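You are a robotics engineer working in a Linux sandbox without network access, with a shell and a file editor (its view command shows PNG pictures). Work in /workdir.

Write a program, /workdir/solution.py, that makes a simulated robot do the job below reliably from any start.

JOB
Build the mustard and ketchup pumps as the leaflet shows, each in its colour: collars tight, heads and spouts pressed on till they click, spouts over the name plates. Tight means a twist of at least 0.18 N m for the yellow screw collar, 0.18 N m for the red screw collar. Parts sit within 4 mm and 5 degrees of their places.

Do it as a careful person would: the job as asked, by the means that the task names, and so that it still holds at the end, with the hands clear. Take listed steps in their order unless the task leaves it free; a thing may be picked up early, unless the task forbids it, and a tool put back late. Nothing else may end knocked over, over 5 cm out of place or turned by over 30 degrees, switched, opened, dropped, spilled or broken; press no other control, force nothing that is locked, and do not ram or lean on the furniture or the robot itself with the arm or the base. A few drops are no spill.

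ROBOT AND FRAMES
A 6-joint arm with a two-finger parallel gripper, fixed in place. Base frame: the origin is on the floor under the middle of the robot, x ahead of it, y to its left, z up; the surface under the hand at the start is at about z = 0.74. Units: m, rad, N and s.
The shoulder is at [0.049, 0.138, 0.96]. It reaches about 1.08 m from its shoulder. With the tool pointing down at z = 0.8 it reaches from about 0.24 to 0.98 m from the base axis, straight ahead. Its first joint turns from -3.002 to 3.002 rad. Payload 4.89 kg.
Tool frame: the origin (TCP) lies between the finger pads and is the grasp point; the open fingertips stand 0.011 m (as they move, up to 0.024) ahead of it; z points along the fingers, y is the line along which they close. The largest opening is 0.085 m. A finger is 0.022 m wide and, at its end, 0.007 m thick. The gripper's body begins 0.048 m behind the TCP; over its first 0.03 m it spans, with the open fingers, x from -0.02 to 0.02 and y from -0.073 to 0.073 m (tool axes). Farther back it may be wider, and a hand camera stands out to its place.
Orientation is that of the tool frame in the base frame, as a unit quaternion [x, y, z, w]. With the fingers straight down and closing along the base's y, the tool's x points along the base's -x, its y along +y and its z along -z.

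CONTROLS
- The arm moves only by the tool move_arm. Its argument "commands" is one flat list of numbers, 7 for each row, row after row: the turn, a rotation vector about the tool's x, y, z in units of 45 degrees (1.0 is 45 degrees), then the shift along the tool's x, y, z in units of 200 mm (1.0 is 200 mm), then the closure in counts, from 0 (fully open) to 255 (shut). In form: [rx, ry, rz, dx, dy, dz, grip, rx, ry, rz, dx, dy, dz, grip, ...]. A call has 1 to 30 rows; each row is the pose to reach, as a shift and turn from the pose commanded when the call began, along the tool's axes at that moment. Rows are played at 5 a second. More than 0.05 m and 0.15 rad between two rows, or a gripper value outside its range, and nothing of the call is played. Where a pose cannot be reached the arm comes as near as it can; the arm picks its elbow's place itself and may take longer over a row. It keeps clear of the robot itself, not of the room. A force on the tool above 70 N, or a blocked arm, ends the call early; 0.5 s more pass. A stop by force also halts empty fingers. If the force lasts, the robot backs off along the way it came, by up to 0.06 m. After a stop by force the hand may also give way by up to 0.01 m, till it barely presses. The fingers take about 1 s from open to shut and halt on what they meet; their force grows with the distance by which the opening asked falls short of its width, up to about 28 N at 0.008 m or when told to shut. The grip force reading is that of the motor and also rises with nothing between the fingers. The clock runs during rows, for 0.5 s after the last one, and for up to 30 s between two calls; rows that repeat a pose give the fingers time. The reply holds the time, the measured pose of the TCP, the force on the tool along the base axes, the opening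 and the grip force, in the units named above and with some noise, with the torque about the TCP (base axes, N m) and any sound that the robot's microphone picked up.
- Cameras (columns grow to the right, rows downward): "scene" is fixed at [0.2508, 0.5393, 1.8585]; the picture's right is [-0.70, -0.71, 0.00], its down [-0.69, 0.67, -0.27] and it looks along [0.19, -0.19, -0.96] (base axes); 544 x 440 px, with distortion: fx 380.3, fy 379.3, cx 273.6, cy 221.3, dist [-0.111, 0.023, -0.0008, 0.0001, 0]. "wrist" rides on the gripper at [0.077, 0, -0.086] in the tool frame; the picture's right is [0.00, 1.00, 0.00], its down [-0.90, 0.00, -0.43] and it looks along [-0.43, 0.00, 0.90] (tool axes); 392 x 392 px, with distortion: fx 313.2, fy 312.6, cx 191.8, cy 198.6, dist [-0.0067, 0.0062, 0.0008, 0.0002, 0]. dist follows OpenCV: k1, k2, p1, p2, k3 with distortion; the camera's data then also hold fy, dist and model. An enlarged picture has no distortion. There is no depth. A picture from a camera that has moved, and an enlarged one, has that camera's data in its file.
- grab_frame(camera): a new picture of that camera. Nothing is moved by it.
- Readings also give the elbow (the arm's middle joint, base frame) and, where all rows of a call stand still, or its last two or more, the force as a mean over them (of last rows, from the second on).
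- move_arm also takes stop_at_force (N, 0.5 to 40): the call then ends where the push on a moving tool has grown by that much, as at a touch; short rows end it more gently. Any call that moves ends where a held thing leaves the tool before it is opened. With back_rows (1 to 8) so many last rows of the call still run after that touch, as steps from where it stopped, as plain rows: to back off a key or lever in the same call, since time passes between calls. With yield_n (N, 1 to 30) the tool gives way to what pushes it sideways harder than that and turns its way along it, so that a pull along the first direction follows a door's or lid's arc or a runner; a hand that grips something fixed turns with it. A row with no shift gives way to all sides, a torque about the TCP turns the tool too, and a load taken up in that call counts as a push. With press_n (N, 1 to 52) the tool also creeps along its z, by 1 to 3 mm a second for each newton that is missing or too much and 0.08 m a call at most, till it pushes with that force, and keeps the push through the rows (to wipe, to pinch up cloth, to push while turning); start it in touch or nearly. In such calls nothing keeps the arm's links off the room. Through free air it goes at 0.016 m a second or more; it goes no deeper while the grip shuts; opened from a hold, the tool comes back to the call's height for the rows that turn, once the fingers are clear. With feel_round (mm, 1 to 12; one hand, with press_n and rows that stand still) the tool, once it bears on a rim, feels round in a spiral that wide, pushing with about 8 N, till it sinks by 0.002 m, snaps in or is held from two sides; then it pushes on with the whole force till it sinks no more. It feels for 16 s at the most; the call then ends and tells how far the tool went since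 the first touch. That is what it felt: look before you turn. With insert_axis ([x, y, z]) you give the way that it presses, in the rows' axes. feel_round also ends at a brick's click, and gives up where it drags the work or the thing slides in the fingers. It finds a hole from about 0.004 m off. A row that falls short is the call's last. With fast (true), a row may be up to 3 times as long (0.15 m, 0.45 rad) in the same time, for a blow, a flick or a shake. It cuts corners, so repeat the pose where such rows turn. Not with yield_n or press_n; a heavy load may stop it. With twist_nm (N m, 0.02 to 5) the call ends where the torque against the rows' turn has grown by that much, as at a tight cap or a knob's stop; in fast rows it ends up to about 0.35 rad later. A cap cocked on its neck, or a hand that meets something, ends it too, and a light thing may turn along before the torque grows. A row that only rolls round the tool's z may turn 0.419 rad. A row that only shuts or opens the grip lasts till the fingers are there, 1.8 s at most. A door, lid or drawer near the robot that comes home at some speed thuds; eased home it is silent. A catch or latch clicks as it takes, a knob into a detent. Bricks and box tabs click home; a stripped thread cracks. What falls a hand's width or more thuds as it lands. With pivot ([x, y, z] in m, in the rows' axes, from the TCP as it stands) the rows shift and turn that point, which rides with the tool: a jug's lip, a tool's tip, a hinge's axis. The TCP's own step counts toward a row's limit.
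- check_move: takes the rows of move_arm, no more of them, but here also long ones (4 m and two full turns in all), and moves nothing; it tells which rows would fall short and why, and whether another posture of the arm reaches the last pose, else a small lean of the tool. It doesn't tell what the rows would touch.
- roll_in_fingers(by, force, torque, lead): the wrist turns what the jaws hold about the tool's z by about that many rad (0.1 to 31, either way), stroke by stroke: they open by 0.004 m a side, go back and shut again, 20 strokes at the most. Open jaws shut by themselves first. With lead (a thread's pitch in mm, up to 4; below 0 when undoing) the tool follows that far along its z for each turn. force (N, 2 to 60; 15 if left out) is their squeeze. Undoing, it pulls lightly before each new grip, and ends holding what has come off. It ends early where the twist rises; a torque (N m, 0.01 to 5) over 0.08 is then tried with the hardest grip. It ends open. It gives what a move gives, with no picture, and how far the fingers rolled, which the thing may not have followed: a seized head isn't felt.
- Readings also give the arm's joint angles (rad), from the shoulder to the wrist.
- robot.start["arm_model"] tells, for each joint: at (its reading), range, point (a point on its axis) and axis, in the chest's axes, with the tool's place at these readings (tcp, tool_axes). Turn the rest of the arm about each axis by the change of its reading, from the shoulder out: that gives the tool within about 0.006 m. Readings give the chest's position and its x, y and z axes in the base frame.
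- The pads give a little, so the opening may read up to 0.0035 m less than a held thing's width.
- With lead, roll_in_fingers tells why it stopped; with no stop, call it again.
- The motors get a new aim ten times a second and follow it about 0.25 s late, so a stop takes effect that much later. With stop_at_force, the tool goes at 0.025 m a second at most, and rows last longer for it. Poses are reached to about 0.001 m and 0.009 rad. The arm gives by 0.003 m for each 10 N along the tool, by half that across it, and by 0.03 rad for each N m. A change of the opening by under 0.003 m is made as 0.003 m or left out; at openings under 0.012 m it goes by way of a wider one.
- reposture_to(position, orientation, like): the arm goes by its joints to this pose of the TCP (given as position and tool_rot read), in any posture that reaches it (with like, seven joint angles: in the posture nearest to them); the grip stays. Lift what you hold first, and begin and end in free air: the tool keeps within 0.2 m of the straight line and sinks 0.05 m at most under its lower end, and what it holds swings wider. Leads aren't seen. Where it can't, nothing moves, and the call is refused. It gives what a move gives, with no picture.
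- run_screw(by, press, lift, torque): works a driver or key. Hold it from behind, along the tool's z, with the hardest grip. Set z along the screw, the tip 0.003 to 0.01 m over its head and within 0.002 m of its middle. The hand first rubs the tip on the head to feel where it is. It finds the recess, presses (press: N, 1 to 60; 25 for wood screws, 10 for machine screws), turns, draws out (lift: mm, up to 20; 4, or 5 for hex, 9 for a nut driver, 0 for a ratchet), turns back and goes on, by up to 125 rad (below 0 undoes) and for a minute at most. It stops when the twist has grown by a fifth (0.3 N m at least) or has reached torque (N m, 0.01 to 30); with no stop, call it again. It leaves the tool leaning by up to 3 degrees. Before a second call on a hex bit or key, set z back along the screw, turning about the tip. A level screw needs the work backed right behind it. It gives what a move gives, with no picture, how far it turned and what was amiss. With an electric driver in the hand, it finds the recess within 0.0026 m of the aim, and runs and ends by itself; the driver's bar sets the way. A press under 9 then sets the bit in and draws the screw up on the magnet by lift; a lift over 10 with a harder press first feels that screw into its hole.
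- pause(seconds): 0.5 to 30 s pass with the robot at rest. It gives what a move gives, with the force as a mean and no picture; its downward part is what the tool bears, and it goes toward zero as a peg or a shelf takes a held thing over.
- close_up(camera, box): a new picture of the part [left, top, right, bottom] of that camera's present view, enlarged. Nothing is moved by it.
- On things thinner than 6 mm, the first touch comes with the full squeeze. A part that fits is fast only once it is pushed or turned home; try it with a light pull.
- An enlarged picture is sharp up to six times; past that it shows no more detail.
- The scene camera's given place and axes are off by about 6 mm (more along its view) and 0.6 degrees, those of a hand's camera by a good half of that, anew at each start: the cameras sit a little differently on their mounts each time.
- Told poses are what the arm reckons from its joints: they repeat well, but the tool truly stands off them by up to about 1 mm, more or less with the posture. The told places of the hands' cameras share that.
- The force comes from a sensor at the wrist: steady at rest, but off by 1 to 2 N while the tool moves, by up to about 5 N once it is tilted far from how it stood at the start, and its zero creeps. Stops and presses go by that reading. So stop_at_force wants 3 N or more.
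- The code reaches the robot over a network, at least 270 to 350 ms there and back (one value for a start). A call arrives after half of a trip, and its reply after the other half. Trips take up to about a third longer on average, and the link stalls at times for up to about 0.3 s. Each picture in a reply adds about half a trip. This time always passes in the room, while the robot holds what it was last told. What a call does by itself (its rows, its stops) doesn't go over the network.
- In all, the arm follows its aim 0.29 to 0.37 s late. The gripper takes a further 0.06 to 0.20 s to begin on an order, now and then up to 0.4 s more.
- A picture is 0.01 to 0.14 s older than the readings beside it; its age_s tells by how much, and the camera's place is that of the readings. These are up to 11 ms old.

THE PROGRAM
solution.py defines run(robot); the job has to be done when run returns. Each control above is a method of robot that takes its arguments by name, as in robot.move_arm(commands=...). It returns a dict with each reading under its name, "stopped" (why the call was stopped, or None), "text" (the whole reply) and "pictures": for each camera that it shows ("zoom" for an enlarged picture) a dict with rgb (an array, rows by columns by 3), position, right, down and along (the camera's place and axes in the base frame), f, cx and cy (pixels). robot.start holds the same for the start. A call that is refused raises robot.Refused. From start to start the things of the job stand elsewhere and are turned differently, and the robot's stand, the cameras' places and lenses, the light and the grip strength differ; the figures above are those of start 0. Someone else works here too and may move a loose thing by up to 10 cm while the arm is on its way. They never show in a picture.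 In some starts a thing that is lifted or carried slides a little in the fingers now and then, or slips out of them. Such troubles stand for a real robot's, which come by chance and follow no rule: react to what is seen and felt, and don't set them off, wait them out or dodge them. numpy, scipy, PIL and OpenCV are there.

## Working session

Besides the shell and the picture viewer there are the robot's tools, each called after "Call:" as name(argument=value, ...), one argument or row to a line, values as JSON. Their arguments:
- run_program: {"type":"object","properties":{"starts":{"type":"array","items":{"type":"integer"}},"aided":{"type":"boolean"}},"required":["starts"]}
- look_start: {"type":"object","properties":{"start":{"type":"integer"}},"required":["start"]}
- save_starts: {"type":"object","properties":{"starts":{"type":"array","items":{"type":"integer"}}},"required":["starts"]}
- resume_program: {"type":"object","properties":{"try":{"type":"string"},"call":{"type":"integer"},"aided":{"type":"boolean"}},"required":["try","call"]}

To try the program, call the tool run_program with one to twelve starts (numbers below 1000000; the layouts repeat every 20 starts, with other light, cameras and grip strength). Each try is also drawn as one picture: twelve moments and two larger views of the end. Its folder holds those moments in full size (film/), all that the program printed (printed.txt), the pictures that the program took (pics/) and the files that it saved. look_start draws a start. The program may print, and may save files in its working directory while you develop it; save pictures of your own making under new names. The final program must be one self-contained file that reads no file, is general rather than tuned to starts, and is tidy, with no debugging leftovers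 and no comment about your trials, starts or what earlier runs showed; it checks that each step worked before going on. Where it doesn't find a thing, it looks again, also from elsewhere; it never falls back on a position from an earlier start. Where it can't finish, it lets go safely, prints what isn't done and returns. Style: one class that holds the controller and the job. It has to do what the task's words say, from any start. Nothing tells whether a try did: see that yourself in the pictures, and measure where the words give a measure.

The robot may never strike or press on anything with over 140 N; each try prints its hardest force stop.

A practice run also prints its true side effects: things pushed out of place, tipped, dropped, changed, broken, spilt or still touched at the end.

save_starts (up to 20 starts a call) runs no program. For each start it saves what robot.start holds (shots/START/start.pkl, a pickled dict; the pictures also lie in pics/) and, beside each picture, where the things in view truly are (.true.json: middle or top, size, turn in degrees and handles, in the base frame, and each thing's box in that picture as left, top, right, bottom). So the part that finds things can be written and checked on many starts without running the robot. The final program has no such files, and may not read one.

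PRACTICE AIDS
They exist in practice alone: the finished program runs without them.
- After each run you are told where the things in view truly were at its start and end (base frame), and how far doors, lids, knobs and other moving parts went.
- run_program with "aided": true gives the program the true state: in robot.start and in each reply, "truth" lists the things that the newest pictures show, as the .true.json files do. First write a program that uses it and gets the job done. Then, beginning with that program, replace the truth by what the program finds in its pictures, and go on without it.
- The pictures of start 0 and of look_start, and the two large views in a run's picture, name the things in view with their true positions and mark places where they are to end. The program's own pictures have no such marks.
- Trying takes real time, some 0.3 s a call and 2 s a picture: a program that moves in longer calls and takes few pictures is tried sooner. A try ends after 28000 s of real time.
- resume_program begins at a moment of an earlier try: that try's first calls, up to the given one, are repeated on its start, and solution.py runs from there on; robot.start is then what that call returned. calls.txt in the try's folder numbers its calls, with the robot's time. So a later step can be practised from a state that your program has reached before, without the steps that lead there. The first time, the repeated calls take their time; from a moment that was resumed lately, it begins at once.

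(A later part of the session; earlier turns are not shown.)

Call:
run_program(
  starts=[58,59,60,61,62,63,64,65,66,67,68,69],
)

```text
start 58: the program ran to its end; ended at 1362 s after 568 calls; force stops 0; side effects: none; picture: runs/032_start58/film.png
truly, at the start (base frame, m): pump stand middle [0.713, 0.231, 0.771], turned -91.0 degrees; sauce well middle [0.518, 0.502, 0.787], turned 26.0 degrees; yellow pump plate middle [0.532, 0.365, 0.755], turned -66.0 degrees; pump barrel middle [0.573, 0.241, 0.799], turned 137.0 degrees; yellow plunger middle [0.713, 0.537, 0.822], turned -84.0 degrees; sauce well middle [0.743, -0.23, 0.787], turned -73.0 degrees; red pump plate middle [0.551, -0.052, 0.755], turned 90.0 degrees; pump barrel middle [0.872, -0.037, 0.799], turned 50.0 degrees; red plunger middle [0.763, -0.024, 0.822], turned -96.0 degrees; yellow screw collar middle [0.662, 0.713, 0.752], turned -72.0 degrees; yellow pump head middle [0.746, 0.374, 0.753], turned -70.0 degrees; yellow spout middle [0.68, 0.614, 0.788], turned -84.0 degrees; red screw collar middle [0.608, 0.034, 0.752], turned -176.0 degrees; red pump head middle [0.597, -0.142, 0.753], turned -172.0 degrees; red spout middle [0.73, -0.101, 0.788], turned -96.0 degrees
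truly, at the end (base frame, m): pump stand middle [0.713, 0.231, 0.771], turned -91.0 degrees; sauce well middle [0.741, 0.282, 0.797], turned -91.0 degrees; yellow pump plate middle [0.741, 0.282, 0.852], turned -90.0 degrees; yellow plunger middle [0.761, 0.282, 0.839], turned -113.0 degrees; sauce well middle [0.738, 0.178, 0.797], turned -91.0 degrees; red pump plate middle [0.739, 0.177, 0.852], turned -91.0 degrees; red plunger middle [0.758, 0.177, 0.839], turned -77.0 degrees; yellow screw collar middle [0.76, 0.282, 0.87], turned -115.0 degrees; yellow pump head middle [0.761, 0.282, 0.916], turned -12.0 degrees; yellow spout middle [0.685, 0.282, 0.869], turned -90.0 degrees; red screw collar middle [0.758, 0.177, 0.87], turned 179.0 degrees; red pump head middle [0.758, 0.177, 0.916], turned -140.0 degrees; red spout middle [0.683, 0.178, 0.869], turned -90.0 degrees; pump leaflet middle [0.948, 0.293, 0.873], turned -98.0 degrees; drying block middle [0.763, -0.024, 0.757], turned -96.0 degrees
red well: the well was lost: it slipped out of the fingers
red head: the head was lost: it slipped out of the fingers
red spout: the spout is not seen in the fingers
Both pumps are built.

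start 59: the program ran to its end; ended at 1036 s after 460 calls; force stops 0; side effects: none; picture: runs/032_start59/film.png
truly, at the start (base frame, m): pump stand middle [0.778, 0.153, 0.771], turned -80.0 degrees; sauce well middle [0.497, 0.235, 0.787], turned 124.0 degrees; yellow pump plate middle [0.543, 0.374, 0.755], turned 47.0 degrees; pump barrel middle [0.612, 0.046, 0.799], turned -119.0 degrees; yellow plunger middle [0.868, 0.399, 0.822], turned -90.0 degrees; sauce well middle [0.744, -0.067, 0.787], turned 77.0 degrees; red pump plate middle [0.993, -0.142, 0.755], turned 173.0 degrees; pump barrel middle [0.647, -0.01, 0.799], turned -180.0 degrees; red plunger middle [0.848, -0.125, 0.822], turned -90.0 degrees; yellow screw collar middle [0.674, 0.553, 0.752], turned -105.0 degrees; yellow pump head middle [0.668, 0.402, 0.753], turned -111.0 degrees; yellow spout middle [0.845, 0.479, 0.788], turned -90.0 degrees; red screw collar middle [0.513, -0.101, 0.752], turned -110.0 degrees; red pump head middle [0.749, -0.299, 0.753], turned 96.0 degrees; red spout middle [0.824, -0.205, 0.788], turned -90.0 degrees
truly, at the end (base frame, m): pump stand middle [0.778, 0.153, 0.771], turned -80.0 degrees; sauce well middle [0.793, 0.209, 0.797], turned 100.0 degrees; yellow pump plate middle [0.793, 0.208, 0.852], turned -80.0 degrees; red pump plate middle [0.812, 0.105, 0.852], turned -79.0 degrees; yellow screw collar middle [0.812, 0.212, 0.87], turned -144.0 degrees; yellow pump head middle [0.812, 0.212, 0.916], turned -116.0 degrees; yellow spout middle [0.738, 0.199, 0.869], turned -81.0 degrees; red screw collar middle [0.83, 0.109, 0.87], turned -102.0 degrees; red pump head middle [0.831, 0.109, 0.916], turned 121.0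 degrees; red spout middle [0.757, 0.094, 0.869], turned -78.0 degrees; pump leaflet middle [1.034, 0.183, 0.873], turned -94.0 degrees; drying block middle [0.848, -0.125, 0.757], turned -90.0 degrees; drying block middle [0.869, 0.399, 0.757], turned -91.0 degrees
Both pumps are built.

start 60: the program ran to its end; ended at 1091 s after 486 calls; force stops 0; side effects: none; picture: runs/032_start60/film.png
truly, at the start (base frame, m): pump stand middle [0.541, 0.315, 0.771], turned -178.0 degrees; sauce well middle [0.585, 0.481, 0.787], turned -82.0 degrees; yellow pump plate middle [0.372, 0.731, 0.755], turned 85.0 degrees; pump barrel middle [0.395, 0.526, 0.799], turned -110.0 degrees; yellow plunger middle [0.72, 0.525, 0.822], turned -102.0 degrees; sauce well middle [0.524, 0.16, 0.787], turned -71.0 degrees; red pump plate middle [0.457, -0.126, 0.755], turned 81.0 degrees; pump barrel middle [0.697, 0.317, 0.799], turned -55.0 degrees; red plunger middle [0.693, 0.076, 0.822], turned -101.0 degrees; yellow screw collar middle [0.709, 0.701, 0.752], turned -114.0 degrees; yellow pump head middle [0.627, 0.567, 0.753], turned 128.0 degrees; yellow spout middle [0.712, 0.609, 0.788], turned -102.0 degrees; red screw collar middle [0.517, 0.037, 0.752], turned 117.0 degrees; red pump head middle [0.669, -0.112, 0.753], turned 57.0 degrees; red spout middle [0.653, 0.003, 0.788], turned -101.0 degrees; drying block middle [0.693, 0.076, 0.757], turned -101.0 degrees
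truly, at the end (base frame, m): pump stand middle [0.541, 0.315, 0.771], turned -178.0 degrees; sauce well middle [0.594, 0.291, 0.797], turned 2.0 degrees; yellow pump plate middle [0.593, 0.29, 0.852], turned -178.0 degrees; sauce well middle [0.489, 0.288, 0.797], turned 2.0 degrees; red pump plate middle [0.489, 0.287, 0.852], turned -178.0 degrees; yellow screw collar middle [0.594, 0.271, 0.87], turned -158.0 degrees; yellow pump head middle [0.593, 0.271, 0.916], turned 116.0 degrees; yellow spout middle [0.591, 0.346, 0.869], turned -177.0 degrees; red screw collar middle [0.49, 0.268, 0.87], turned 134.0 degrees; red pump head middle [0.489, 0.268, 0.916], turned 102.0 degrees; red spout middle [0.487, 0.343, 0.869], turned -178.0 degrees; drying block middle [0.72, 0.526, 0.757], turned -102.0 degrees; drying block middle [0.693, 0.076, 0.757], turned -101.0 degrees
yellow plate: the plate was lost: it slipped out of the fingers
Both pumps are built.

start 61: the program ran to its end; ended at 1052 s after 448 calls; force stops 0; side effects: none; picture: runs/032_start61/film.png
truly, at the start (base frame, m): pump stand middle [0.608, 0.219, 0.771], turned 0.0 degrees; sauce well middle [0.58, 0.471, 0.787], turned -171.0 degrees; yellow pump plate middle [0.445, 0.497, 0.755], turned 7.0 degrees; pump barrel middle [0.897, 0.414, 0.799], turned 104.0 degrees; yellow plunger middle [0.717, 0.5, 0.822], turned -122.0 degrees; sauce well middle [0.558, 0.056, 0.787], turned 92.0 degrees; red pump plate middle [0.636, -0.25, 0.755], turned 4.0 degrees; pump barrel middle [0.416, -0.045, 0.799], turned -76.0 degrees; red plunger middle [0.68, -0.018, 0.822], turned -76.0 degrees; yellow screw collar middle [0.775, 0.671, 0.752], turned 23.0 degrees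; yellow pump head middle [0.62, 0.702, 0.753], turned 128.0 degrees; yellow spout middle [0.739, 0.58, 0.788], turned -122.0 degrees; red screw collar middle [0.554, -0.178, 0.752], turned 8.0 degrees; red pump head middle [0.745, -0.204, 0.753], turned 16.0 degrees; red spout middle [0.676, -0.101, 0.788], turned -76.0 degrees; drying block middle [0.68, -0.018, 0.757], turned -76.0 degrees
truly, at the end (base frame, m): pump stand middle [0.608, 0.219, 0.771], turned 0.0 degrees; sauce well middle [0.556, 0.244, 0.797], turned -180.0 degrees; yellow pump plate middle [0.557, 0.244, 0.852], turned 0.0 degrees; sauce well middle [0.661, 0.245, 0.797], turned -180.0 degrees; red pump plate middle [0.661, 0.245, 0.852], turned 0.0 degrees; yellow screw collar middle [0.557, 0.263, 0.87], turned -2.0 degrees; yellow pump head middle [0.557, 0.263, 0.916], turned 98.0 degrees; yellow spout middle [0.557, 0.188, 0.869], turned 1.0 degrees; red screw collar middle [0.661, 0.264, 0.87], turned 35.0 degrees; red pump head middle [0.661, 0.265, 0.916], turned 60.0 degrees; red spout middle [0.661, 0.189, 0.869], turned 0.0 degrees; pump leaflet middle [0.893, 0.113, 0.873], turned -86.0 degrees; drying block middle [0.68, -0.018, 0.757], turned -76.0 degrees; drying block middle [0.716, 0.499, 0.757], turned -122.0 degrees
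Both pumps are built.

start 62: the program ran to its end; ended at 1307 s after 563 calls; force stops 0; side effects: none; picture: runs/032_start62/film.png
truly, at the start (base frame, m): pump stand middle [0.657, 0.209, 0.771], turned 91.0 degrees; sauce well middle [0.397, 0.224, 0.787], turned -168.0 degrees; yellow pump plate middle [0.443, 0.617, 0.755], turned -100.0 degrees; pump barrel middle [0.6, 0.663, 0.799], turned 77.0 degrees; yellow plunger middle [0.665, 0.445, 0.822], turned -85.0 degrees; sauce well middle [0.309, 0.044, 0.787], turned 105.0 degrees; red pump plate middle [0.548, -0.023, 0.755], turned -46.0 degrees; pump barrel middle [0.598, -0.142, 0.799], turned 74.0 degrees; red plunger middle [0.705, -0.06, 0.822], turned -67.0 degrees; yellow screw collar middle [0.83, 0.491, 0.752], turned 126.0 degrees; yellow pump head middle [0.494, 0.431, 0.753], turned -94.0 degrees; yellow spout middle [0.634, 0.523, 0.788], turned -85.0 degrees; red screw collar middle [0.576, -0.22, 0.752], turned -178.0 degrees; red pump head middle [0.499, 0.147, 0.753], turned 26.0 degrees; red spout middle [0.713, -0.144, 0.788], turned -67.0 degrees; drying block middle [0.705, -0.06, 0.757], turned -67.0 degrees
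truly, at the end (base frame, m): pump stand middle [0.657, 0.209, 0.771], turned 91.0 degrees; sauce well middle [0.631, 0.157, 0.797], turned 91.0 degrees; yellow pump plate middle [0.631, 0.157, 0.852], turned 91.0 degrees; yellow plunger middle [0.611, 0.156, 0.839], turned -106.0 degrees; sauce well middle [0.631, 0.262, 0.797], turned 91.0 degrees; red pump plate middle [0.632, 0.262, 0.852], turned 91.0 degrees; yellow screw collar middle [0.612, 0.157, 0.87], turned 83.0 degrees; yellow pump head middle [0.611, 0.156, 0.916], turned -124.0 degrees; yellow spout middle [0.687, 0.158, 0.869], turned 92.0 degrees; red screw collar middle [0.613, 0.261, 0.87], turned -146.0 degrees; red pump head middle [0.613, 0.262, 0.916], turned 43.0 degrees; red spout middle [0.688, 0.262, 0.869], turned 90.0 degrees; drying block middle [0.665, 0.445, 0.757], turned -85.0 degrees; pump leaflet middle [0.899, 0.122, 0.873], turned -91.0 degrees; drying block middle [0.705, -0.06, 0.757], turned -67.0 degrees
yellow well: the well is not where it was expected
red spout: the spout is not where it was expected
Both pumps are built.

start 63: the program ran to its end; ended at 1248 s after 516 calls; force stops 0; side effects: none; picture: runs/032_start63/film.png
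truly, at the start (base frame, m): pump stand middle [0.699, 0.201, 0.771], turned -151.0 degrees; sauce well middle [0.551, 0.388, 0.787], turned -110.0 degrees; yellow pump plate middle [0.62, 0.485, 0.755], turned -101.0 degrees; pump barrel middle [0.825, 0.574, 0.799], turned -155.0 degrees; yellow plunger middle [0.736, 0.491, 0.822], turned -85.0 degrees; sauce well middle [0.493, 0.045, 0.787], turned 34.0 degrees; red pump plate middle [0.688, -0.051, 0.755], turned 0.0 degrees; pump barrel middle [0.55, -0.236, 0.799], turned 145.0 degrees; red plunger middle [0.779, -0.111, 0.822], turned -87.0 degrees; yellow screw collar middle [0.661, 0.662, 0.752], turned 150.0 degrees; yellow pump head middle [0.496, 0.165, 0.753], turned 162.0 degrees; yellow spout middle [0.705, 0.569, 0.788], turned -85.0 degrees; red screw collar middle [0.539, -0.116, 0.752], turned -2.0 degrees; red pump head middle [0.403, 0.019, 0.753], turned 9.0 degrees; red spout middle [0.759, -0.192, 0.788], turned -87.0 degrees
truly, at the end (base frame, m): pump stand middle [0.699, 0.201, 0.771], turned -151.0 degrees; sauce well middle [0.756, 0.203, 0.797], turned -151.0 degrees; yellow pump plate middle [0.756, 0.203, 0.852], turned -150.0 degrees; yellow plunger middle [0.765, 0.186, 0.839], turned -104.0 degrees; sauce well middle [0.665, 0.153, 0.797], turned 29.0 degrees; red pump plate middle [0.665, 0.153, 0.852], turned -150.0 degrees; yellow screw collar middle [0.766, 0.186, 0.87], turned 105.0 degrees; yellow pump head middle [0.765, 0.186, 0.916], turned 161.0 degrees; yellow spout middle [0.747, 0.254, 0.869], turned 165.0 degrees; red screw collar middle [0.675, 0.136, 0.87], turned 0.0 degrees; red pump head middle [0.675, 0.136, 0.916], turned 24.0 degrees; red spout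 middle [0.637, 0.201, 0.869], turned -149.0 degrees; pump leaflet middle [0.941, 0.179, 0.873], turned -90.0 degrees; drying block middle [0.779, -0.112, 0.757], turned -87.0 degrees; drying block middle [0.739, 0.492, 0.757], turned -86.0 degrees
red collar: the collar is not where it was expected
yellow spout: the spout is not seen in the fingers
yellow spout: the spout was lost: it slipped out of the fingers
yellow spout: there is no room to press the spout on
yellow spout: there is no room to press the spout on
yellow spout: there is no room to press the spout on
yellow spout: there is no room to press the spout on
yellow spout: there is no room to press the spout on
yellow spout: there is no room to press the spout on
yellow spout: there is no room to press the spout on
yellow spout: there is no room to press the spout on
yellow spout: there is no room to press the spout on
yellow spout: there is no room to press the spout on
yellow spout: there is no room to press the spout on
yellow spout: there is no room to press the spout on
Not done: yellow spout.

start 64: the program ran to its end; ended at 1319 s after 571 calls; force stops 0; side effects: none; picture: runs/032_start64/film.png
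truly, at the start (base frame, m): pump stand middle [0.646, 0.129, 0.771], turned -90.0 degrees; sauce well middle [0.621, 0.357, 0.787], turned -125.0 degrees; yellow pump plate middle [0.459, 0.197, 0.755], turned 75.0 degrees; pump barrel middle [0.796, 0.573, 0.799], turned -110.0 degrees; yellow plunger middle [0.747, 0.4, 0.822], turned -93.0 degrees; sauce well middle [0.638, -0.179, 0.787], turned 9.0 degrees; red pump plate middle [0.454, 0.102, 0.755], turned 82.0 degrees; pump barrel middle [0.778, 0.065, 0.799], turned 144.0 degrees; red plunger middle [0.778, -0.11, 0.822], turned -86.0 degrees; yellow screw collar middle [0.696, 0.623, 0.752], turned 122.0 degrees; yellow pump head middle [0.391, 0.341, 0.753], turned -95.0 degrees; yellow spout middle [0.726, 0.481, 0.788], turned -93.0 degrees; red screw collar middle [0.469, 0.0, 0.752], turned -38.0 degrees; red pump head middle [0.429, -0.072, 0.753], turned -80.0 degrees; red spout middle [0.759, -0.192, 0.788], turned -86.0 degrees; drying block middle [0.778, -0.11, 0.757], turned -86.0 degrees
truly, at the end (base frame, m): pump stand middle [0.646, 0.129, 0.771], turned -90.0 degrees; sauce well middle [0.673, 0.18, 0.797], turned -90.0 degrees; yellow pump plate middle [0.672, 0.18, 0.852], turned -90.0 degrees; sauce well middle [0.672, 0.076, 0.797], turned 90.0 degrees; red pump plate middle [0.673, 0.076, 0.852], turned -89.0 degrees; yellow screw collar middle [0.691, 0.18, 0.87], turned 74.0 degrees; yellow pump head middle [0.691, 0.18, 0.916], turned -126.0 degrees; yellow spout middle [0.616, 0.179, 0.869], turned -89.0 degrees; red screw collar middle [0.692, 0.076, 0.87], turned -35.0 degrees; red pump head middle [0.692, 0.076, 0.916], turned -50.0 degrees; red spout middle [0.617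, 0.075, 0.869], turned -88.0 degrees; pump leaflet middle [0.934, 0.154, 0.873], turned -90.0 degrees; drying block middle [0.778, -0.112, 0.757], turned -85.0 degrees
yellow plate: the plate was lost: it slipped out of the fingers
yellow plate: the plate was lost: it slipped out of the fingers
yellow barrel: the barrel was lost: it slipped out of the fingers
Both pumps are built.

start 65: the program ran to its end; ended at 1327 s after 568 calls; force stops 0; side effects: none; picture: runs/032_start65/film.png
truly, at the start (base frame, m): pump stand middle [0.473, 0.299, 0.771], turned -19.0 degrees; sauce well middle [0.607, 0.654, 0.787], turned 124.0 degrees; yellow pump plate middle [0.387, 0.573, 0.755], turned 36.0 degrees; pump barrel middle [0.625, 0.117, 0.799], turned 105.0 degrees; yellow plunger middle [0.734, 0.437, 0.822], turned -94.0 degrees; sauce well middle [0.676, 0.217, 0.787], turned 10.0 degrees; red pump plate middle [0.375, -0.066, 0.755], turned 70.0 degrees; pump barrel middle [0.493, 0.066, 0.799], turned 11.0 degrees; red plunger middle [0.733, -0.047, 0.822], turned -93.0 degrees; yellow screw collar middle [0.606, 0.532, 0.752], turned -27.0 degrees; yellow pump head middle [0.483, 0.519, 0.753], turned -29.0 degrees; yellow spout middle [0.715, 0.518, 0.788], turned -94.0 degrees; red screw collar middle [0.449, -0.248, 0.752], turned 49.0 degrees; red pump head middle [0.528, -0.058, 0.753], turned -58.0 degrees; red spout middle [0.704, -0.125, 0.788], turned -93.0 degrees; drying block middle [0.734, 0.437, 0.757], turned -94.0 degrees
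truly, at the end (base frame, m): pump stand middle [0.473, 0.299, 0.771], turned -19.0 degrees; sauce well middle [0.432, 0.34, 0.797], turned 162.0 degrees; yellow pump plate middle [0.432, 0.34, 0.852], turned -18.0 degrees; sauce well middle [0.531, 0.306, 0.797], turned -18.0 degrees; red pump plate middle [0.531, 0.306, 0.852], turned -18.0 degrees; yellow screw collar middle [0.438, 0.358, 0.87], turned -43.0 degrees; yellow pump head middle [0.437, 0.358, 0.916], turned -49.0 degrees; yellow spout middle [0.415, 0.287, 0.869], turned -18.0 degrees; red screw collar middle [0.537, 0.324, 0.87], turned 107.0 degrees; red pump head middle [0.538, 0.324, 0.916], turned -19.0 degrees; red spout middle [0.514, 0.253, 0.869], turned -19.0 degrees; drying block middle [0.734, 0.437, 0.757], turned -94.0 degrees; pump leaflet middle [0.896, 0.214, 0.873], turned -92.0 degrees
red well: the well is not where it was expected
yellow plate: the well is not where it was expected
Both pumps are built.

start 66: the program ran to its end; ended at 1000 s after 445 calls; force stops 0; side effects: none; picture: runs/032_start66/film.png
truly, at the start (base frame, m): pump stand middle [0.611, 0.298, 0.771], turned 2.0 degrees; sauce well middle [0.453, 0.714, 0.787], turned -95.0 degrees; yellow pump plate middle [0.614, 0.763, 0.755], turned 103.0 degrees; pump barrel middle [0.634, 0.432, 0.799], turned -110.0 degrees; yellow plunger middle [0.748, 0.533, 0.822], turned -101.0 degrees; sauce well middle [0.614, 0.094, 0.787], turned 15.0 degrees; red pump plate middle [0.608, -0.043, 0.755], turned 28.0 degrees; pump barrel middle [0.411, -0.031, 0.799], turned -178.0 degrees; red plunger middle [0.754, -0.006, 0.822], turned -71.0 degrees; yellow screw collar middle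 [0.633, 0.564, 0.752], turned -55.0 degrees; yellow pump head middle [0.55, 0.587, 0.753], turned -9.0 degrees; yellow spout middle [0.74, 0.616, 0.788], turned -101.0 degrees; red screw collar middle [0.444, 0.2, 0.752], turned 43.0 degrees; red pump head middle [0.48, -0.137, 0.753], turned 62.0 degrees; red spout middle [0.756, -0.09, 0.788], turned -71.0 degrees
truly, at the end (base frame, m): pump stand middle [0.611, 0.298, 0.771], turned 2.0 degrees; sauce well middle [0.559, 0.321, 0.797], turned 1.0 degrees; yellow pump plate middle [0.559, 0.321, 0.852], turned 2.0 degrees; sauce well middle [0.663, 0.326, 0.797], turned 2.0 degrees; red pump plate middle [0.663, 0.326, 0.852], turned 2.0 degrees; yellow screw collar middle [0.558, 0.34, 0.87], turned -86.0 degrees; yellow pump head middle [0.558, 0.341, 0.916], turned -21.0 degrees; yellow spout middle [0.561, 0.266, 0.869], turned 3.0 degrees; red screw collar middle [0.662, 0.345, 0.87], turned 28.0 degrees; red pump head middle [0.661, 0.346, 0.916], turned 123.0 degrees; red spout middle [0.665, 0.271, 0.869], turned 4.0 degrees; pump leaflet middle [0.941, 0.265, 0.873], turned -92.0 degrees; drying block middle [0.748, 0.533, 0.757], turned -101.0 degrees; drying block middle [0.754, -0.006, 0.757], turned -71.0 degrees
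Both pumps are built.

start 67: the program ran to its end; ended at 1762 s after 874 calls; force stops 0; side effects: none; picture: runs/032_start67/film.png
truly, at the start (base frame, m): pump stand middle [0.845, 0.061, 0.771], turned -84.0 degrees; sauce well middle [0.576, 0.09, 0.787], turned 75.0 degrees; yellow pump plate middle [0.77, 0.32, 0.755], turned -3.0 degrees; pump barrel middle [0.798, 0.485, 0.799], turned 19.0 degrees; yellow plunger middle [0.903, 0.353, 0.822], turned -97.0 degrees; sauce well middle [0.6, -0.057, 0.787], turned -108.0 degrees; red pump plate middle [0.727, -0.236, 0.755], turned 84.0 degrees; pump barrel middle [0.701, -0.152, 0.799], turned -29.0 degrees; red plunger middle [0.854, -0.229, 0.822], turned -97.0 degrees; yellow screw collar middle [0.68, 0.391, 0.752], turned 29.0 degrees; yellow pump head middle [0.729, 0.495, 0.753], turned -36.0 degrees; yellow spout middle [0.888, 0.436, 0.788], turned -97.0 degrees; red screw collar middle [0.772, -0.425, 0.752], turned 158.0 degrees; red pump head middle [0.999, -0.281, 0.753], turned -130.0 degrees; red spout middle [0.82, -0.305, 0.788], turned -97.0 degrees
truly, at the end (base frame, m): pump stand middle [0.845, 0.061, 0.771], turned -84.0 degrees; sauce well middle [0.866, 0.115, 0.797], turned 96.0 degrees; yellow pump plate middle [0.865, 0.115, 0.852], turned -84.0 degrees; red pump plate middle [0.877, 0.012, 0.852], turned -83.0 degrees; yellow screw collar middle [0.884, 0.117, 0.87], turned -13.0 degrees; yellow pump head middle [0.884, 0.116, 0.916], turned -61.0 degrees; yellow spout middle [0.809, 0.109, 0.869], turned -84.0 degrees; red screw collar middle [0.896, 0.014, 0.87], turned 171.0 degrees; red pump head middle [0.896, 0.014, 0.916], turned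 -110.0 degrees; red spout middle [0.821, 0.006, 0.869], turned -85.0 degrees; pump leaflet middle [1.083, 0.078, 0.873], turned -88.0 degrees; drying block middle [0.854, -0.229, 0.757], turned -97.0 degrees
red well: the well did not go in
yellow spout: the spout is not seen in the fingers
yellow spout: the spout is not where it was expected
yellow spout: the spout is not where it was expected
Both pumps are built.

start 68: the program ran to its end; ended at 1398 s after 626 calls; force stops 0; side effects: none; picture: runs/032_start68/film.png
truly, at the start (base frame, m): pump stand middle [0.794, 0.187, 0.771], turned -143.0 degrees; sauce well middle [0.569, 0.343, 0.787], turned 170.0 degrees; yellow pump plate middle [0.856, 0.699, 0.755], turned 111.0 degrees; pump barrel middle [0.751, 0.463, 0.799], turned -140.0 degrees; yellow plunger middle [0.846, 0.475, 0.822], turned -86.0 degrees; sauce well middle [0.525, 0.005, 0.787], turned -17.0 degrees; red pump plate middle [0.647, -0.048, 0.755], turned -6.0 degrees; pump barrel middle [0.964, -0.052, 0.799], turned -167.0 degrees; red plunger middle [0.824, -0.083, 0.822], turned -83.0 degrees; yellow screw collar middle [0.548, 0.456, 0.752], turned -5.0 degrees; yellow pump head middle [0.652, 0.411, 0.753], turned 106.0 degrees; yellow spout middle [0.816, 0.553, 0.788], turned -86.0 degrees; red screw collar middle [0.614, -0.197, 0.752], turned 72.0 degrees; red pump head middle [0.563, 0.099, 0.753], turned -175.0 degrees; red spout middle [0.809, -0.166, 0.788], turned -83.0 degrees
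truly, at the end (base frame, m): pump stand middle [0.794, 0.187, 0.771], turned -143.0 degrees; sauce well middle [0.85, 0.198, 0.797], turned 37.0 degrees; yellow pump plate middle [0.85, 0.198, 0.852], turned -142.0 degrees; sauce well middle [0.767, 0.135, 0.797], turned 37.0 degrees; red pump plate middle [0.767, 0.134, 0.852], turned -143.0 degrees; yellow screw collar middle [0.862, 0.183, 0.87], turned -39.0 degrees; yellow pump head middle [0.862, 0.184, 0.916], turned 82.0 degrees; yellow spout middle [0.816, 0.242, 0.869], turned -142.0 degrees; red screw collar middle [0.779, 0.119, 0.87], turned 99.0 degrees; red pump head middle [0.779, 0.12, 0.916], turned -169.0 degrees; red spout middle [0.733, 0.179, 0.869], turned -142.0 degrees; pump leaflet middle [1.045, 0.21, 0.873], turned -91.0 degrees; drying block middle [0.824, -0.084, 0.757], turned -83.0 degrees
yellow plate: the plate was lost: it slipped out of the fingers
yellow plate: the well is not where it was expected
Both pumps are built.

start 69: the program ran to its end; ended at 1008 s after 453 calls; force stops 0; side effects: none; picture: runs/032_start69/film.png
truly, at the start (base frame, m): pump stand middle [0.763, 0.14, 0.771], turned -90.0 degrees; sauce well middle [0.572, 0.331, 0.787], turned 8.0 degrees; yellow pump plate middle [0.817, 0.563, 0.755], turned -80.0 degrees; pump barrel middle [0.897, 0.073, 0.799], turned 83.0 degrees; yellow plunger middle [0.851, 0.379, 0.822], turned -90.0 degrees; sauce well middle [0.574, 0.059, 0.787], turned 65.0 degrees; red pump plate middle [0.558, -0.113, 0.755], turned -17.0 degrees; pump barrel middle [0.935, -0.266, 0.799], turned 65.0 degrees; red plunger middle [0.811, -0.173, 0.822], turned -83.0 degrees; yellow screw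 collar middle [0.694, 0.354, 0.752], turned 175.0 degrees; yellow pump head middle [0.488, 0.544, 0.753], turned -180.0 degrees; yellow spout middle [0.826, 0.459, 0.788], turned -90.0 degrees; red screw collar middle [0.695, -0.032, 0.752], turned -139.0 degrees; red pump head middle [0.765, -0.002, 0.753], turned 6.0 degrees; red spout middle [0.797, -0.256, 0.788], turned -83.0 degrees; drying block middle [0.811, -0.173, 0.757], turned -83.0 degrees
truly, at the end (base frame, m): pump stand middle [0.763, 0.14, 0.771], turned -90.0 degrees; sauce well middle [0.788, 0.192, 0.797], turned -89.0 degrees; yellow pump plate middle [0.788, 0.192, 0.852], turned -88.0 degrees; red pump plate middle [0.787, 0.089, 0.852], turned -91.0 degrees; yellow screw collar middle [0.807, 0.192, 0.87], turned 146.0 degrees; yellow pump head middle [0.807, 0.193, 0.916], turned 149.0 degrees; yellow spout middle [0.732, 0.19, 0.869], turned -88.0 degrees; red screw collar middle [0.806, 0.088, 0.87], turned -149.0 degrees; red pump head middle [0.806, 0.089, 0.916], turned -40.0 degrees; red spout middle [0.731, 0.089, 0.869], turned -90.0 degrees; pump leaflet middle [1.033, 0.122, 0.873], turned -91.0 degrees; drying block middle [0.811, -0.173, 0.757], turned -83.0 degrees; drying block middle [0.851, 0.379, 0.757], turned -90.0 degrees
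Both pumps are built.
```

```bash
cd /workdir; sed -n '/STEP spout yellow/,$p' runs/032_start63/log.txt | cut -c1-200 | head -90
```

```text
[397 947s 2022r] STEP spout yellow
[397 947s 2025r]  hold cost 1.23 centre [ 0.  0. 41.] yaw 90 spare 20 tilt 6 roll -2.66 at [0.726, 0.57, 0.806]
[404 963s 2042r]   fit spout v79 m=0.67 paint=0.62  d [-0.21  0.12  0.01] [0.39 0.03 0.61]  
[407 968s 2048r]   fit spout v80 m=0.69 paint=0.72  d [ 0.06 -0.15  0.01] [-0.26 -0.12 -0.11]  
[412 978s 2061r]   fit spout v81 m=0.14 paint=0.43 hand d [ 0.08 -0.37  0.02] [ 0.13 -0.25  0.12]  
[412 978s 2062r]   fit spout v81 m=0.22 paint=0.39 hand d [ 2.48 -1.34  1.36] [ 0.39 -4.58  0.24]  
[412 978s 2062r]   fit spout v81 m=0.18 paint=0.36 hand d [ 16.95  -1.01 -12.11] [  2.52 -16.13  -1.46]  
[412 978s 2062r] TROUBLE RuntimeError: the spout is not seen in the fingers
[412 978s 2062r]  set_down [0.73 0.57 0.75]
[414 986s 2075r]    reply move_arm stopped: stopped in row 10: the force on the tool changed by as much  heard: None F [-0.3, -0.9, -0.3] p [0.7266, 0.5689, 0.8178] w 0.0176 
[415 987s 2077r]  set_down [0.53 0.48 0.74]
[417 993s 2087r]    reply move_arm stopped: stopped in row 17: the held thing left the tool; the command heard: None F [1.1, -0.1, 0.2] p [0.5318, 0.4801, 0.8827] w 0.0 
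[418 995s 2088r] STEP spout yellow
[429 1013s 2192r]  weigh 32 spout v82 139.95/0.52 at [386, 515, 745] inc 88; 57.89/0.42 at [385, 515, 750] inc 108; 45.83/0.31 at [392, 512, 768] inc 133; 32.44/0.28 at [685, 470, 817] inc 114 
[438 1057s 2238r]  weigh 5 spout v85 141.80/0.53 at [386, 515, 747] inc 89; 66.53/0.34 at [386, 516, 752] inc 103; 2.16/0.21 at [388, 510, 767] inc 131; -2.05/0.19 at [393, 477, 768] inc 173 
[438 1057s 2238r]   fit spout v85 m=0.42 paint=0.53  d [0.09 0.49 0.  ] [-0.   -0.    0.62]  
[438 1057s 2238r] NOTE search_at spout [0.54 0.5  0.86] True 137.85/0.72 at [386, 516, 746] inc 90 
[438 1057s 2242r]  hold cost 6.24 centre [ 0.  0. 35.] yaw -0 spare 20 tilt 41 roll 1.16 at [0.383, 0.49, 0.769]
[445 1078s 2265r]   fit spout v88 m=0.54 paint=0.76  d [ 0.77 -1.08 -0.04] [-0.1  -0.53 -0.4 ]  
[448 1084s 2272r]   fit spout v89 m=0.73 paint=0.76  d [ 0.19  0.33 -0.04] [ 0.19 -0.16  0.32]  
[453 1093s 2287r]   fit spout v90 m=0.65 paint=0.77 hand d [-0.11 -0.63  1.45] [ 0.09  0.15 -0.82]  
[453 1093s 2287r]   fit plate v90 m=0.75 paint=0.82  d [-0.48 -1.17 -0.03] [-0.03 -0.03  1.03]  
[458 1102s 2307r]  insert True [0 0] dz -0.2 w 18.0
[462 1106s 2316r]   fit spout v91 m=0.41 paint=0.89  d [0.22 0.28 0.04] [-0.98  0.34  0.39]  
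[462 1106s 2316r] NOTE spout clicked False yaw vs seat/stand/plate [np.float64(-44.3), np.float64(-43.8), np.float64(-44.7)] 
[462 1106s 2329r] TROUBLE RuntimeError: there is no room to press the spout on
[463 1122s 2338r] STEP spout yellow
[463 1122s 2353r] TROUBLE RuntimeError: there is no room to press the spout on
[463 1122s 2353r] STEP spout yellow
[463 1122s 2368r] TROUBLE RuntimeError: there is no room to press the spout on
[463 1122s 2368r] STEP spout yellow
[463 1122s 2381r] TROUBLE RuntimeError: there is no room to press the spout on
[463 1122s 2381r] STEP spout yellow
[463 1122s 2400r] TROUBLE RuntimeError: there is no room to press the spout on
[463 1122s 2400r] STEP spout yellow
[463 1122s 2413r] TROUBLE RuntimeError: there is no room to press the spout on
[463 1122s 2413r] STEP spout yellow
[463 1122s 2427r] TROUBLE RuntimeError: there is no room to press the spout on
[463 1122s 2427r] STEP spout yellow
[463 1122s 2456r] TROUBLE RuntimeError: there is no room to press the spout on
[463 1122s 2456r] STEP spout yellow
[463 1122s 2474r] TROUBLE RuntimeError: there is no room to press the spout on
[463 1122s 2474r] STEP spout yellow
[463 1122s 2489r] TROUBLE RuntimeError: there is no room to press the spout on
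[463 1122s 2489r] STEP spout yellow
[463 1122s 2515r] TROUBLE RuntimeError: there is no room to press the spout on
[463 1122s 2515r] STEP spout yellow
[463 1122s 2551r] TROUBLE RuntimeError: there is no room to press the spout on
[463 1122s 2551r] STEP spout red
[463 1122s 2561r]  hold cost 1.20 centre [ 0.  0. 41.] yaw 90 spare 20 tilt 6 roll 2.63 at [0.78, -0.192, 0.806]
[471 1165s 2589r]   fit spout v92 m=0.61 paint=0.57  d [ 0.5   0.58 -0.02] [ 0.26 -0.12  1.08]  
[474 1170s 2594r]   fit spout v93 m=0.69 paint=0.74  d [-0.28 -0.07 -0.01] [ 0.29 -0.12 -0.79]  
[482 1190s 2618r]   fit spout v94 m=0.51 paint=0.79 hand d [0.63 0.64 0.65] [ 0.2  -0.82  0.38]  
[482 1190s 2619r]   fit spout v94 m=0.63 paint=0.84 hand d [0.03 0.83 1.88] [ 0.4  -0.86  1.06]  
[482 1190s 2620r]   fit plate v94 m=0.77 paint=0.62  d [-0.36 -1.24  0.11] [0.02 0.   1.24]  
[486 1198s 2632r]    reply move_arm stopped: stopped in row 5: the force on the tool changed by as much a heard: None F [0.5, -0.4, 0.8] p [0.6486, 0.1812, 0.9109] w 0.018 
[488 1200s 2638r]  insert False [0 0] dz 34.0 w 18.0
[491 1203s 2642r]   fit spout v95 m=0.57 paint=0.81 hand d [0.65 0.85 0.74] [ 0.02 -0.75  0.49]  
[491 1203s 2643r]   fit plate v95 m=0.81 paint=0.60  d [ 0.05 -0.21  0.1 ] [0.   0.01 0.01]  
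[495 1211s 2660r]  insert True [0 0] dz -0.5 w 18.0
[499 1215s 2670r]   fit spout v96 m=0.79 paint=0.75  d [-0.26 -0.01  0.79] [-0.42 -0.38 -2.95]  
[499 1215s 2670r] NOTE spout clicked False yaw vs seat/stand/plate [np.float64(-3.1), np.float64(-2.6), np.float64(-3.5)] 
[499 1215s 2677r]  hold cost 0.94 centre [ 0.  0. 41.] yaw 90 spare 20 tilt 1 roll -1.95 at [0.648, 0.181, 0.888]
[504 1228s 2689r]   fit spout v97 m=0.80 paint=0.71  d [ 0.46 -0.48 -0.02] [-0.34 -0.06 -0.02]  
[507 1234s 2694r]   fit spout v98 m=0.51 paint=0.73  d [-0.05  0.16  0.01] [-0.02 -0.12 -0.11]  
[510 1239s 2709r]    reply move_arm stopped:  heard: snap F [-1.7, 0.4, 22.9] p [0.6494, 0.1801, 0.8817] w 0.018 
[515 1245s 2721r]   fit spout v99 m=0.76 paint=0.83  d [-0.88  0.13  2.77] [-0.19 -0.55  0.85]  
[515 1245s 2721r] NOTE spout clicked True yaw vs seat/stand/plate [np.float64(0.7), np.float64(1.2), np.float64(0.2)] 
[516 1248s 2723r] END
```

```bash
cd /workdir; sed -n '/STEP well red/,/STEP plate yellow/p' runs/032_start67/log.txt | cut -c1-200 | head -120
```

```text
[93 211s 748r] STEP well red
[93 211s 756r]  hold cost 0.83 centre [ 0.  0. 85.] yaw 90 spare 20 tilt 0 roll -0.04 at [0.599, -0.057, 0.834]
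[100 223s 768r]   fit well v26 m=0.76 paint=0.85  d [ 0.11  0.41 -0.18] [ 0.02  0.07 -0.02]  
[103 229s 775r]   fit well v27 m=0.82 paint=0.82  d [ 0.34 -0.01  0.03] [-0.01 -0.03  0.04]  
[108 238s 787r]   fit well v28 m=0.53 paint=0.91 hand d [ 2.23 -0.2   3.45] [-0.1   2.17 -0.43]  
[108 238s 788r]   fit stand v28 m=0.92 paint=0.64  d [0.27 0.05 0.  ] [ 0.03 -0.04 -0.03]  
[112 244s 798r]    reply move_arm stopped: stopped in row 5: the force on the tool changed by as much a heard: None F [0.0, 0.1, 0.9] p [0.877, 0.0127, 0.8998] w 0.0561 
[114 247s 802r]  insert False [0 0] dz 61.4 w 56.1
[117 250s 807r]   fit well v29 m=0.54 paint=0.93 hand d [ 2.3  -0.27  3.32] [-0.12  2.04 -0.5 ]  
[117 250s 808r]   fit stand v29 m=0.91 paint=0.74  d [-0.27 -0.07  0.09] [ 0.03  0.04 -0.02]  
[120 256s 817r]    reply move_arm stopped: stopped in row 5: the force on the tool changed by as much a heard: None F [-0.5, -0.3, 1.0] p [0.8757, 0.0126, 0.9002] w 0.0561 
[122 258s 822r]  insert False [0 0] dz 61.6 w 56.1
[125 261s 828r]   fit well v30 m=0.54 paint=0.93 hand d [ 2.04 -0.34  3.32] [-0.13  1.98 -0.51]  
[125 261s 829r]   fit stand v30 m=0.91 paint=0.73  d [ 0.07 -0.18  0.01] [ 0.    0.01 -0.01]  
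[129 268s 839r]    reply move_arm stopped: stopped in row 5: the force on the tool changed by as much a heard: None F [-0.4, 0.5, 0.3] p [0.878, 0.0123, 0.9001] w 0.0561 
[131 271s 843r]  insert False [1.5 0. ] dz 60.8 w 56.1
[134 274s 850r]   fit well v31 m=0.54 paint=0.93 hand d [ 2.   -0.36  3.3 ] [-0.14  1.91 -0.48]  
[134 274s 851r]   fit stand v31 m=0.91 paint=0.72  d [0.05 0.31 0.05] [0.02 0.02 0.01]  
[138 281s 860r]    reply move_arm stopped: stopped in row 5: the force on the tool changed by as much a heard: None F [-0.1, -0.4, 0.2] p [0.8776, 0.0129, 0.9007] w 0.0561 
[140 283s 864r]  insert False [1.5 0. ] dz 61.3 w 56.1
[143 286s 872r]   fit well v32 m=0.54 paint=0.93 hand d [ 2.2  -0.31  3.16] [-0.13  1.94 -0.41]  
[143 286s 874r]   fit stand v32 m=0.90 paint=0.74  d [ 0.04 -0.11  0.08] [0.01 0.   0.02]  
[147 293s 885r]    reply move_arm stopped: stopped in row 5: the force on the tool changed by as much a heard: None F [0.4, -0.1, 1.3] p [0.8764, 0.014, 0.9006] w 0.0561 
[149 296s 888r]  insert False [0.  1.5] dz 61.3 w 56.1
[152 299s 896r]   fit well v33 m=0.54 paint=0.93 hand d [ 2.09 -0.18  3.32] [-0.11  1.91 -0.54]  
[152 299s 899r]   fit stand v33 m=0.90 paint=0.71  d [-0.08  0.02  0.02] [0.01 0.   0.01]  
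[156 306s 909r]    reply move_arm stopped: stopped in row 3: the force on the tool changed by as much a heard: None F [0.0, 0.3, 0.3] p [0.8756, 0.0144, 0.904] w 0.0561 
[158 308s 913r]  insert False [0.  1.5] dz 62.3 w 56.1
[161 311s 921r]   fit well v34 m=0.54 paint=0.93 hand d [ 2.22 -0.27  3.25] [-0.12  2.12 -0.49]  
[161 311s 923r]   fit stand v34 m=0.91 paint=0.74  d [ 0.   -0.13  0.02] [-0.01 -0.03 -0.03]  
[163 316s 931r]    reply move_arm stopped: stopped in row 5: the force on the tool changed by as much a heard: None F [0.5, 0.0, 0.8] p [0.8752, 0.0126, 0.9003] w 0.0561 
[165 318s 934r]  insert False [-1.5  0. ] dz 61.5 w 56.1
[168 321s 941r]   fit well v35 m=0.54 paint=0.93 hand d [ 2.1  -0.43  3.42] [-0.13  2.06 -0.53]  
[168 321s 944r]   fit stand v35 m=0.91 paint=0.75  d [ 0.04 -0.02  0.05] [0.   0.02 0.02]  
[172 328s 953r]    reply move_arm stopped: stopped in row 5: the force on the tool changed by as much a heard: None F [0.5, 0.3, 1.6] p [0.8753, 0.0124, 0.9005] w 0.0561 
[174 330s 957r]  insert False [-1.5  0. ] dz 61.5 w 56.1
[177 333s 965r]   fit well v36 m=0.53 paint=0.93 hand d [ 2.08 -0.49  3.3 ] [-0.15  2.12 -0.45]  
[177 333s 967r]   fit stand v36 m=0.91 paint=0.72  d [ 0.04  0.   -0.02] [-0.01  0.    0.  ]  
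[181 340s 979r]    reply move_arm stopped: stopped in row 5: the force on the tool changed by as much a heard: None F [0.9, 0.6, 1.1] p [0.8764, 0.012, 0.9] w 0.0561 
[183 342s 984r]  insert False [-0.  -1.5] dz 61.5 w 56.1
[186 345s 992r]   fit well v37 m=0.53 paint=0.94 hand d [ 2.27 -0.48  3.53] [-0.14  2.07 -0.38]  
[186 345s 994r]   fit stand v37 m=0.91 paint=0.73  d [-0.15 -0.01 -0.02] [ 0.   -0.01  0.02]  
[190 352s 1005r]    reply move_arm stopped: stopped in row 5: the force on the tool changed by as much a heard: None F [0.2, 0.0, 1.3] p [0.8766, 0.0119, 0.9001] w 0.0561 
[192 355s 1008r]  insert False [-0.  -1.5] dz 61.6 w 56.1
[195 358s 1015r]   fit well v38 m=0.52 paint=0.93 hand d [ 2.08 -0.5   3.48] [-0.13  2.08 -0.42]  
[195 358s 1017r]   fit stand v38 m=0.91 paint=0.71  d [ 0.12 -0.08 -0.  ] [-0.   -0.01 -0.01]  
[197 362s 1024r]    reply move_arm stopped: stopped in row 5: the force on the tool changed by as much a heard: None F [0.9, 0.1, 0.9] p [0.8795, 0.0129, 0.9002] w 0.0561 
[199 364s 1028r]  insert False [3. 0.] dz 61.8 w 56.1
[202 367s 1035r]   fit well v39 m=0.53 paint=0.94 hand d [ 2.4  -0.2   3.42] [-0.11  2.04 -0.55]  
[202 367s 1037r]   fit stand v39 m=0.91 paint=0.71  d [-0.08  0.25 -0.  ] [0.   0.01 0.01]  
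[206 374s 1046r]    reply move_arm stopped: stopped in row 5: the force on the tool changed by as much a heard: None F [-0.2, 0.7, 1.1] p [0.8805, 0.0128, 0.9005] w 0.0561 
[208 377s 1050r]  insert False [3. 0.] dz 61.2 w 56.1
[211 380s 1058r]   fit well v40 m=0.53 paint=0.92 hand d [ 2.12 -0.29  3.06] [-0.12  2.04 -0.51]  
[211 380s 1059r]   fit stand v40 m=0.90 paint=0.73  d [-0.1  -0.12  0.05] [ 0.01  0.02 -0.03]  
[215 387s 1069r]    reply move_arm stopped: stopped in row 4: the force on the tool changed by as much a heard: None F [0.3, 0.7, 0.6] p [0.8766, 0.0159, 0.9041] w 0.0561 
[217 389s 1073r]  insert False [0. 3.] dz 61.6 w 56.1
[220 392s 1081r]   fit well v41 m=0.35 paint=0.93 hand d [2.32 0.61 1.43] [ 0.07 -0.69  0.17]  
[220 392s 1083r]   fit well v41 m=0.76 paint=0.93 hand d [ 0.02  0.72 10.35] [0.05 0.14 0.17]  
[220 392s 1086r]   fit stand v41 m=0.92 paint=0.73  d [-0.04  0.03  0.03] [-0.    0.01 -0.02]  
[224 400s 1096r]    reply move_arm stopped: stopped in row 5: the force on the tool changed by as much a heard: None F [0.2, -0.1, 0.7] p [0.8742, 0.0153, 0.9061] w 0.0561 
[226 402s 1100r]  insert False [0. 3.] dz 61.7 w 56.1
[229 405s 1106r]   fit well v42 m=0.31 paint=0.91 hand d [2.24 0.56 1.54] [ 0.13 -0.99  0.12]  
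[229 405s 1107r]   fit well v42 m=0.70 paint=0.95 hand d [ 0.23  0.64 10.61] [0.12 0.12 0.11]  
[229 405s 1108r]   fit stand v42 m=0.91 paint=0.64  d [ 0.18 -0.   -0.06] [ 0.   -0.06  0.06]  
[233 413s 1121r]    reply move_arm stopped: stopped in row 5: the force on the tool changed by as much a heard: None F [0.1, 0.2, -0.6] p [0.8722, 0.0121, 0.9053] w 0.0561 
[235 416s 1124r]  insert False [-3.  0.] dz 62.2 w 56.1
[238 418s 1132r]   fit well v43 m=0.25 paint=0.91 hand d [1.97 0.15 1.91] [ 0.03 -1.    0.43]  
[238 418s 1133r]   fit well v43 m=0.74 paint=0.95 hand d [-0.19  0.61 12.65] [0.03 0.74 0.1 ]  
[238 418s 1135r]   fit stand v43 m=0.93 paint=0.63  d [0.18 0.1  0.01] [ 0.02  0.   -0.03]  
[242 426s 1145r]    reply move_arm stopped: stopped in row 5: the force on the tool changed by as much a heard: None F [0.9, 0.9, 0.2] p [0.8706, 0.012, 0.908] w 0.0561 
[244 428s 1148r]  insert False [-3.  0.] dz 62.2 w 56.1
[247 431s 1153r]   fit well v44 m=0.29 paint=0.90 hand d [1.78 0.02 1.49] [ 0.01 -1.62  0.82]  
[247 431s 1154r]   fit well v44 m=0.74 paint=0.95 hand d [ 0.24  0.61 12.83] [0.02 1.35 0.1 ]  
[247 431s 1154r]   fit stand v44 m=0.92 paint=0.64  d [-0.06  0.05 -0.04] [-0.   -0.01  0.  ]  
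[250 437s 1159r]    reply move_arm stopped: stopped in row 5: the force on the tool changed by as much a heard: None F [0.3, 1.0, -0.5] p [0.8747, 0.0093, 0.9073] w 0.0561 
[252 440s 1161r]  insert False [-0. -3.] dz 61.9 w 56.1
[255 443s 1165r]   fit well v45 m=0.29 paint=0.91 hand d [2.01 0.14 1.66] [ 0.06 -1.42  0.64]  
[255 443s 1167r]   fit well v45 m=0.73 paint=0.95 hand d [ 0.49  0.6  12.53] [0.05 1.37 0.09]  
[255 443s 1170r]   fit stand v45 m=0.92 paint=0.71  d [-0.38 -0.22  0.01] [-0.01  0.   -0.08]  
[259 451s 1181r]    reply move_arm stopped: stopped in row 5: the force on the tool changed by as much a heard: None F [-0.1, 0.3, 0.7] p [0.874, 0.009, 0.9082] w 0.0561 
[261 453s 1185r]  insert False [-0. -3.] dz 61.6 w 56.1
[261 453s 1185r] TROUBLE RuntimeError: the well did not go in
[261 453s 1185r]  set_down [ 0.6  -0.06  0.74]
[265 463s 1200r]    reply move_arm stopped: stopped in row 11: the force on the tool changed by as much  heard: None F [0.4, 0.2, 0.9] p [0.6, -0.0578, 0.8463] w 0.0561 
[267 466s 1203r] STEP well red
[308 526s 1271r]  detect stand None 12 [0.37] 0.37/0.00 at [844, 61, 771] inc 0 
[314 542s 1289r]   fit stand v58 m=0.75 paint=0.74  d [-0.08  0.27  0.  ] [ 0.    0.   -0.11]  
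[314 542s 1289r] STEP well red
[314 542s 1295r]  hold cost 0.89 centre [ 0.  0. 85.] yaw 90 spare 20 tilt 0 roll -0.03 at [0.601, -0.057, 0.834]
[320 555s 1307r]   fit well v60 m=0.78 paint=0.85  d [-0.44 -0.19 -0.13] [ 0.02  0.05 -0.15]  
[323 560s 1313r]   fit well v61 m=0.83 paint=0.82  d [ 0.1   0.06 -0.01] [-0.01 -0.03  0.04]  
[328 569s 1327r]   fit well v62 m=0.73 paint=0.94 hand d [-0.26  0.59  0.53] [-0.03 -0.24 -0.27]  
[328 569s 1329r]   fit stand v62 m=0.93 paint=0.64  d [ 0.24  0.44 -0.02] [ 0.05 -0.04 -0.03]  
[332 579s 1342r]    reply move_arm stopped: stopped in row 14: the force on the tool changed by as much  heard: None F [0.7, 0.2, 1.0] p [0.8745, 0.012, 0.8439] w 0.0561 
[333 580s 1344r]  insert True [0 0] dz -0.4 w 56.1
[337 584s 1350r]   fit well v63 m=0.77 paint=0.97  d [ 0.11  0.05 -0.13] [ 0.01 -0.03 -0.06]  
[337 584s 1350r] STEP plate yellow
```

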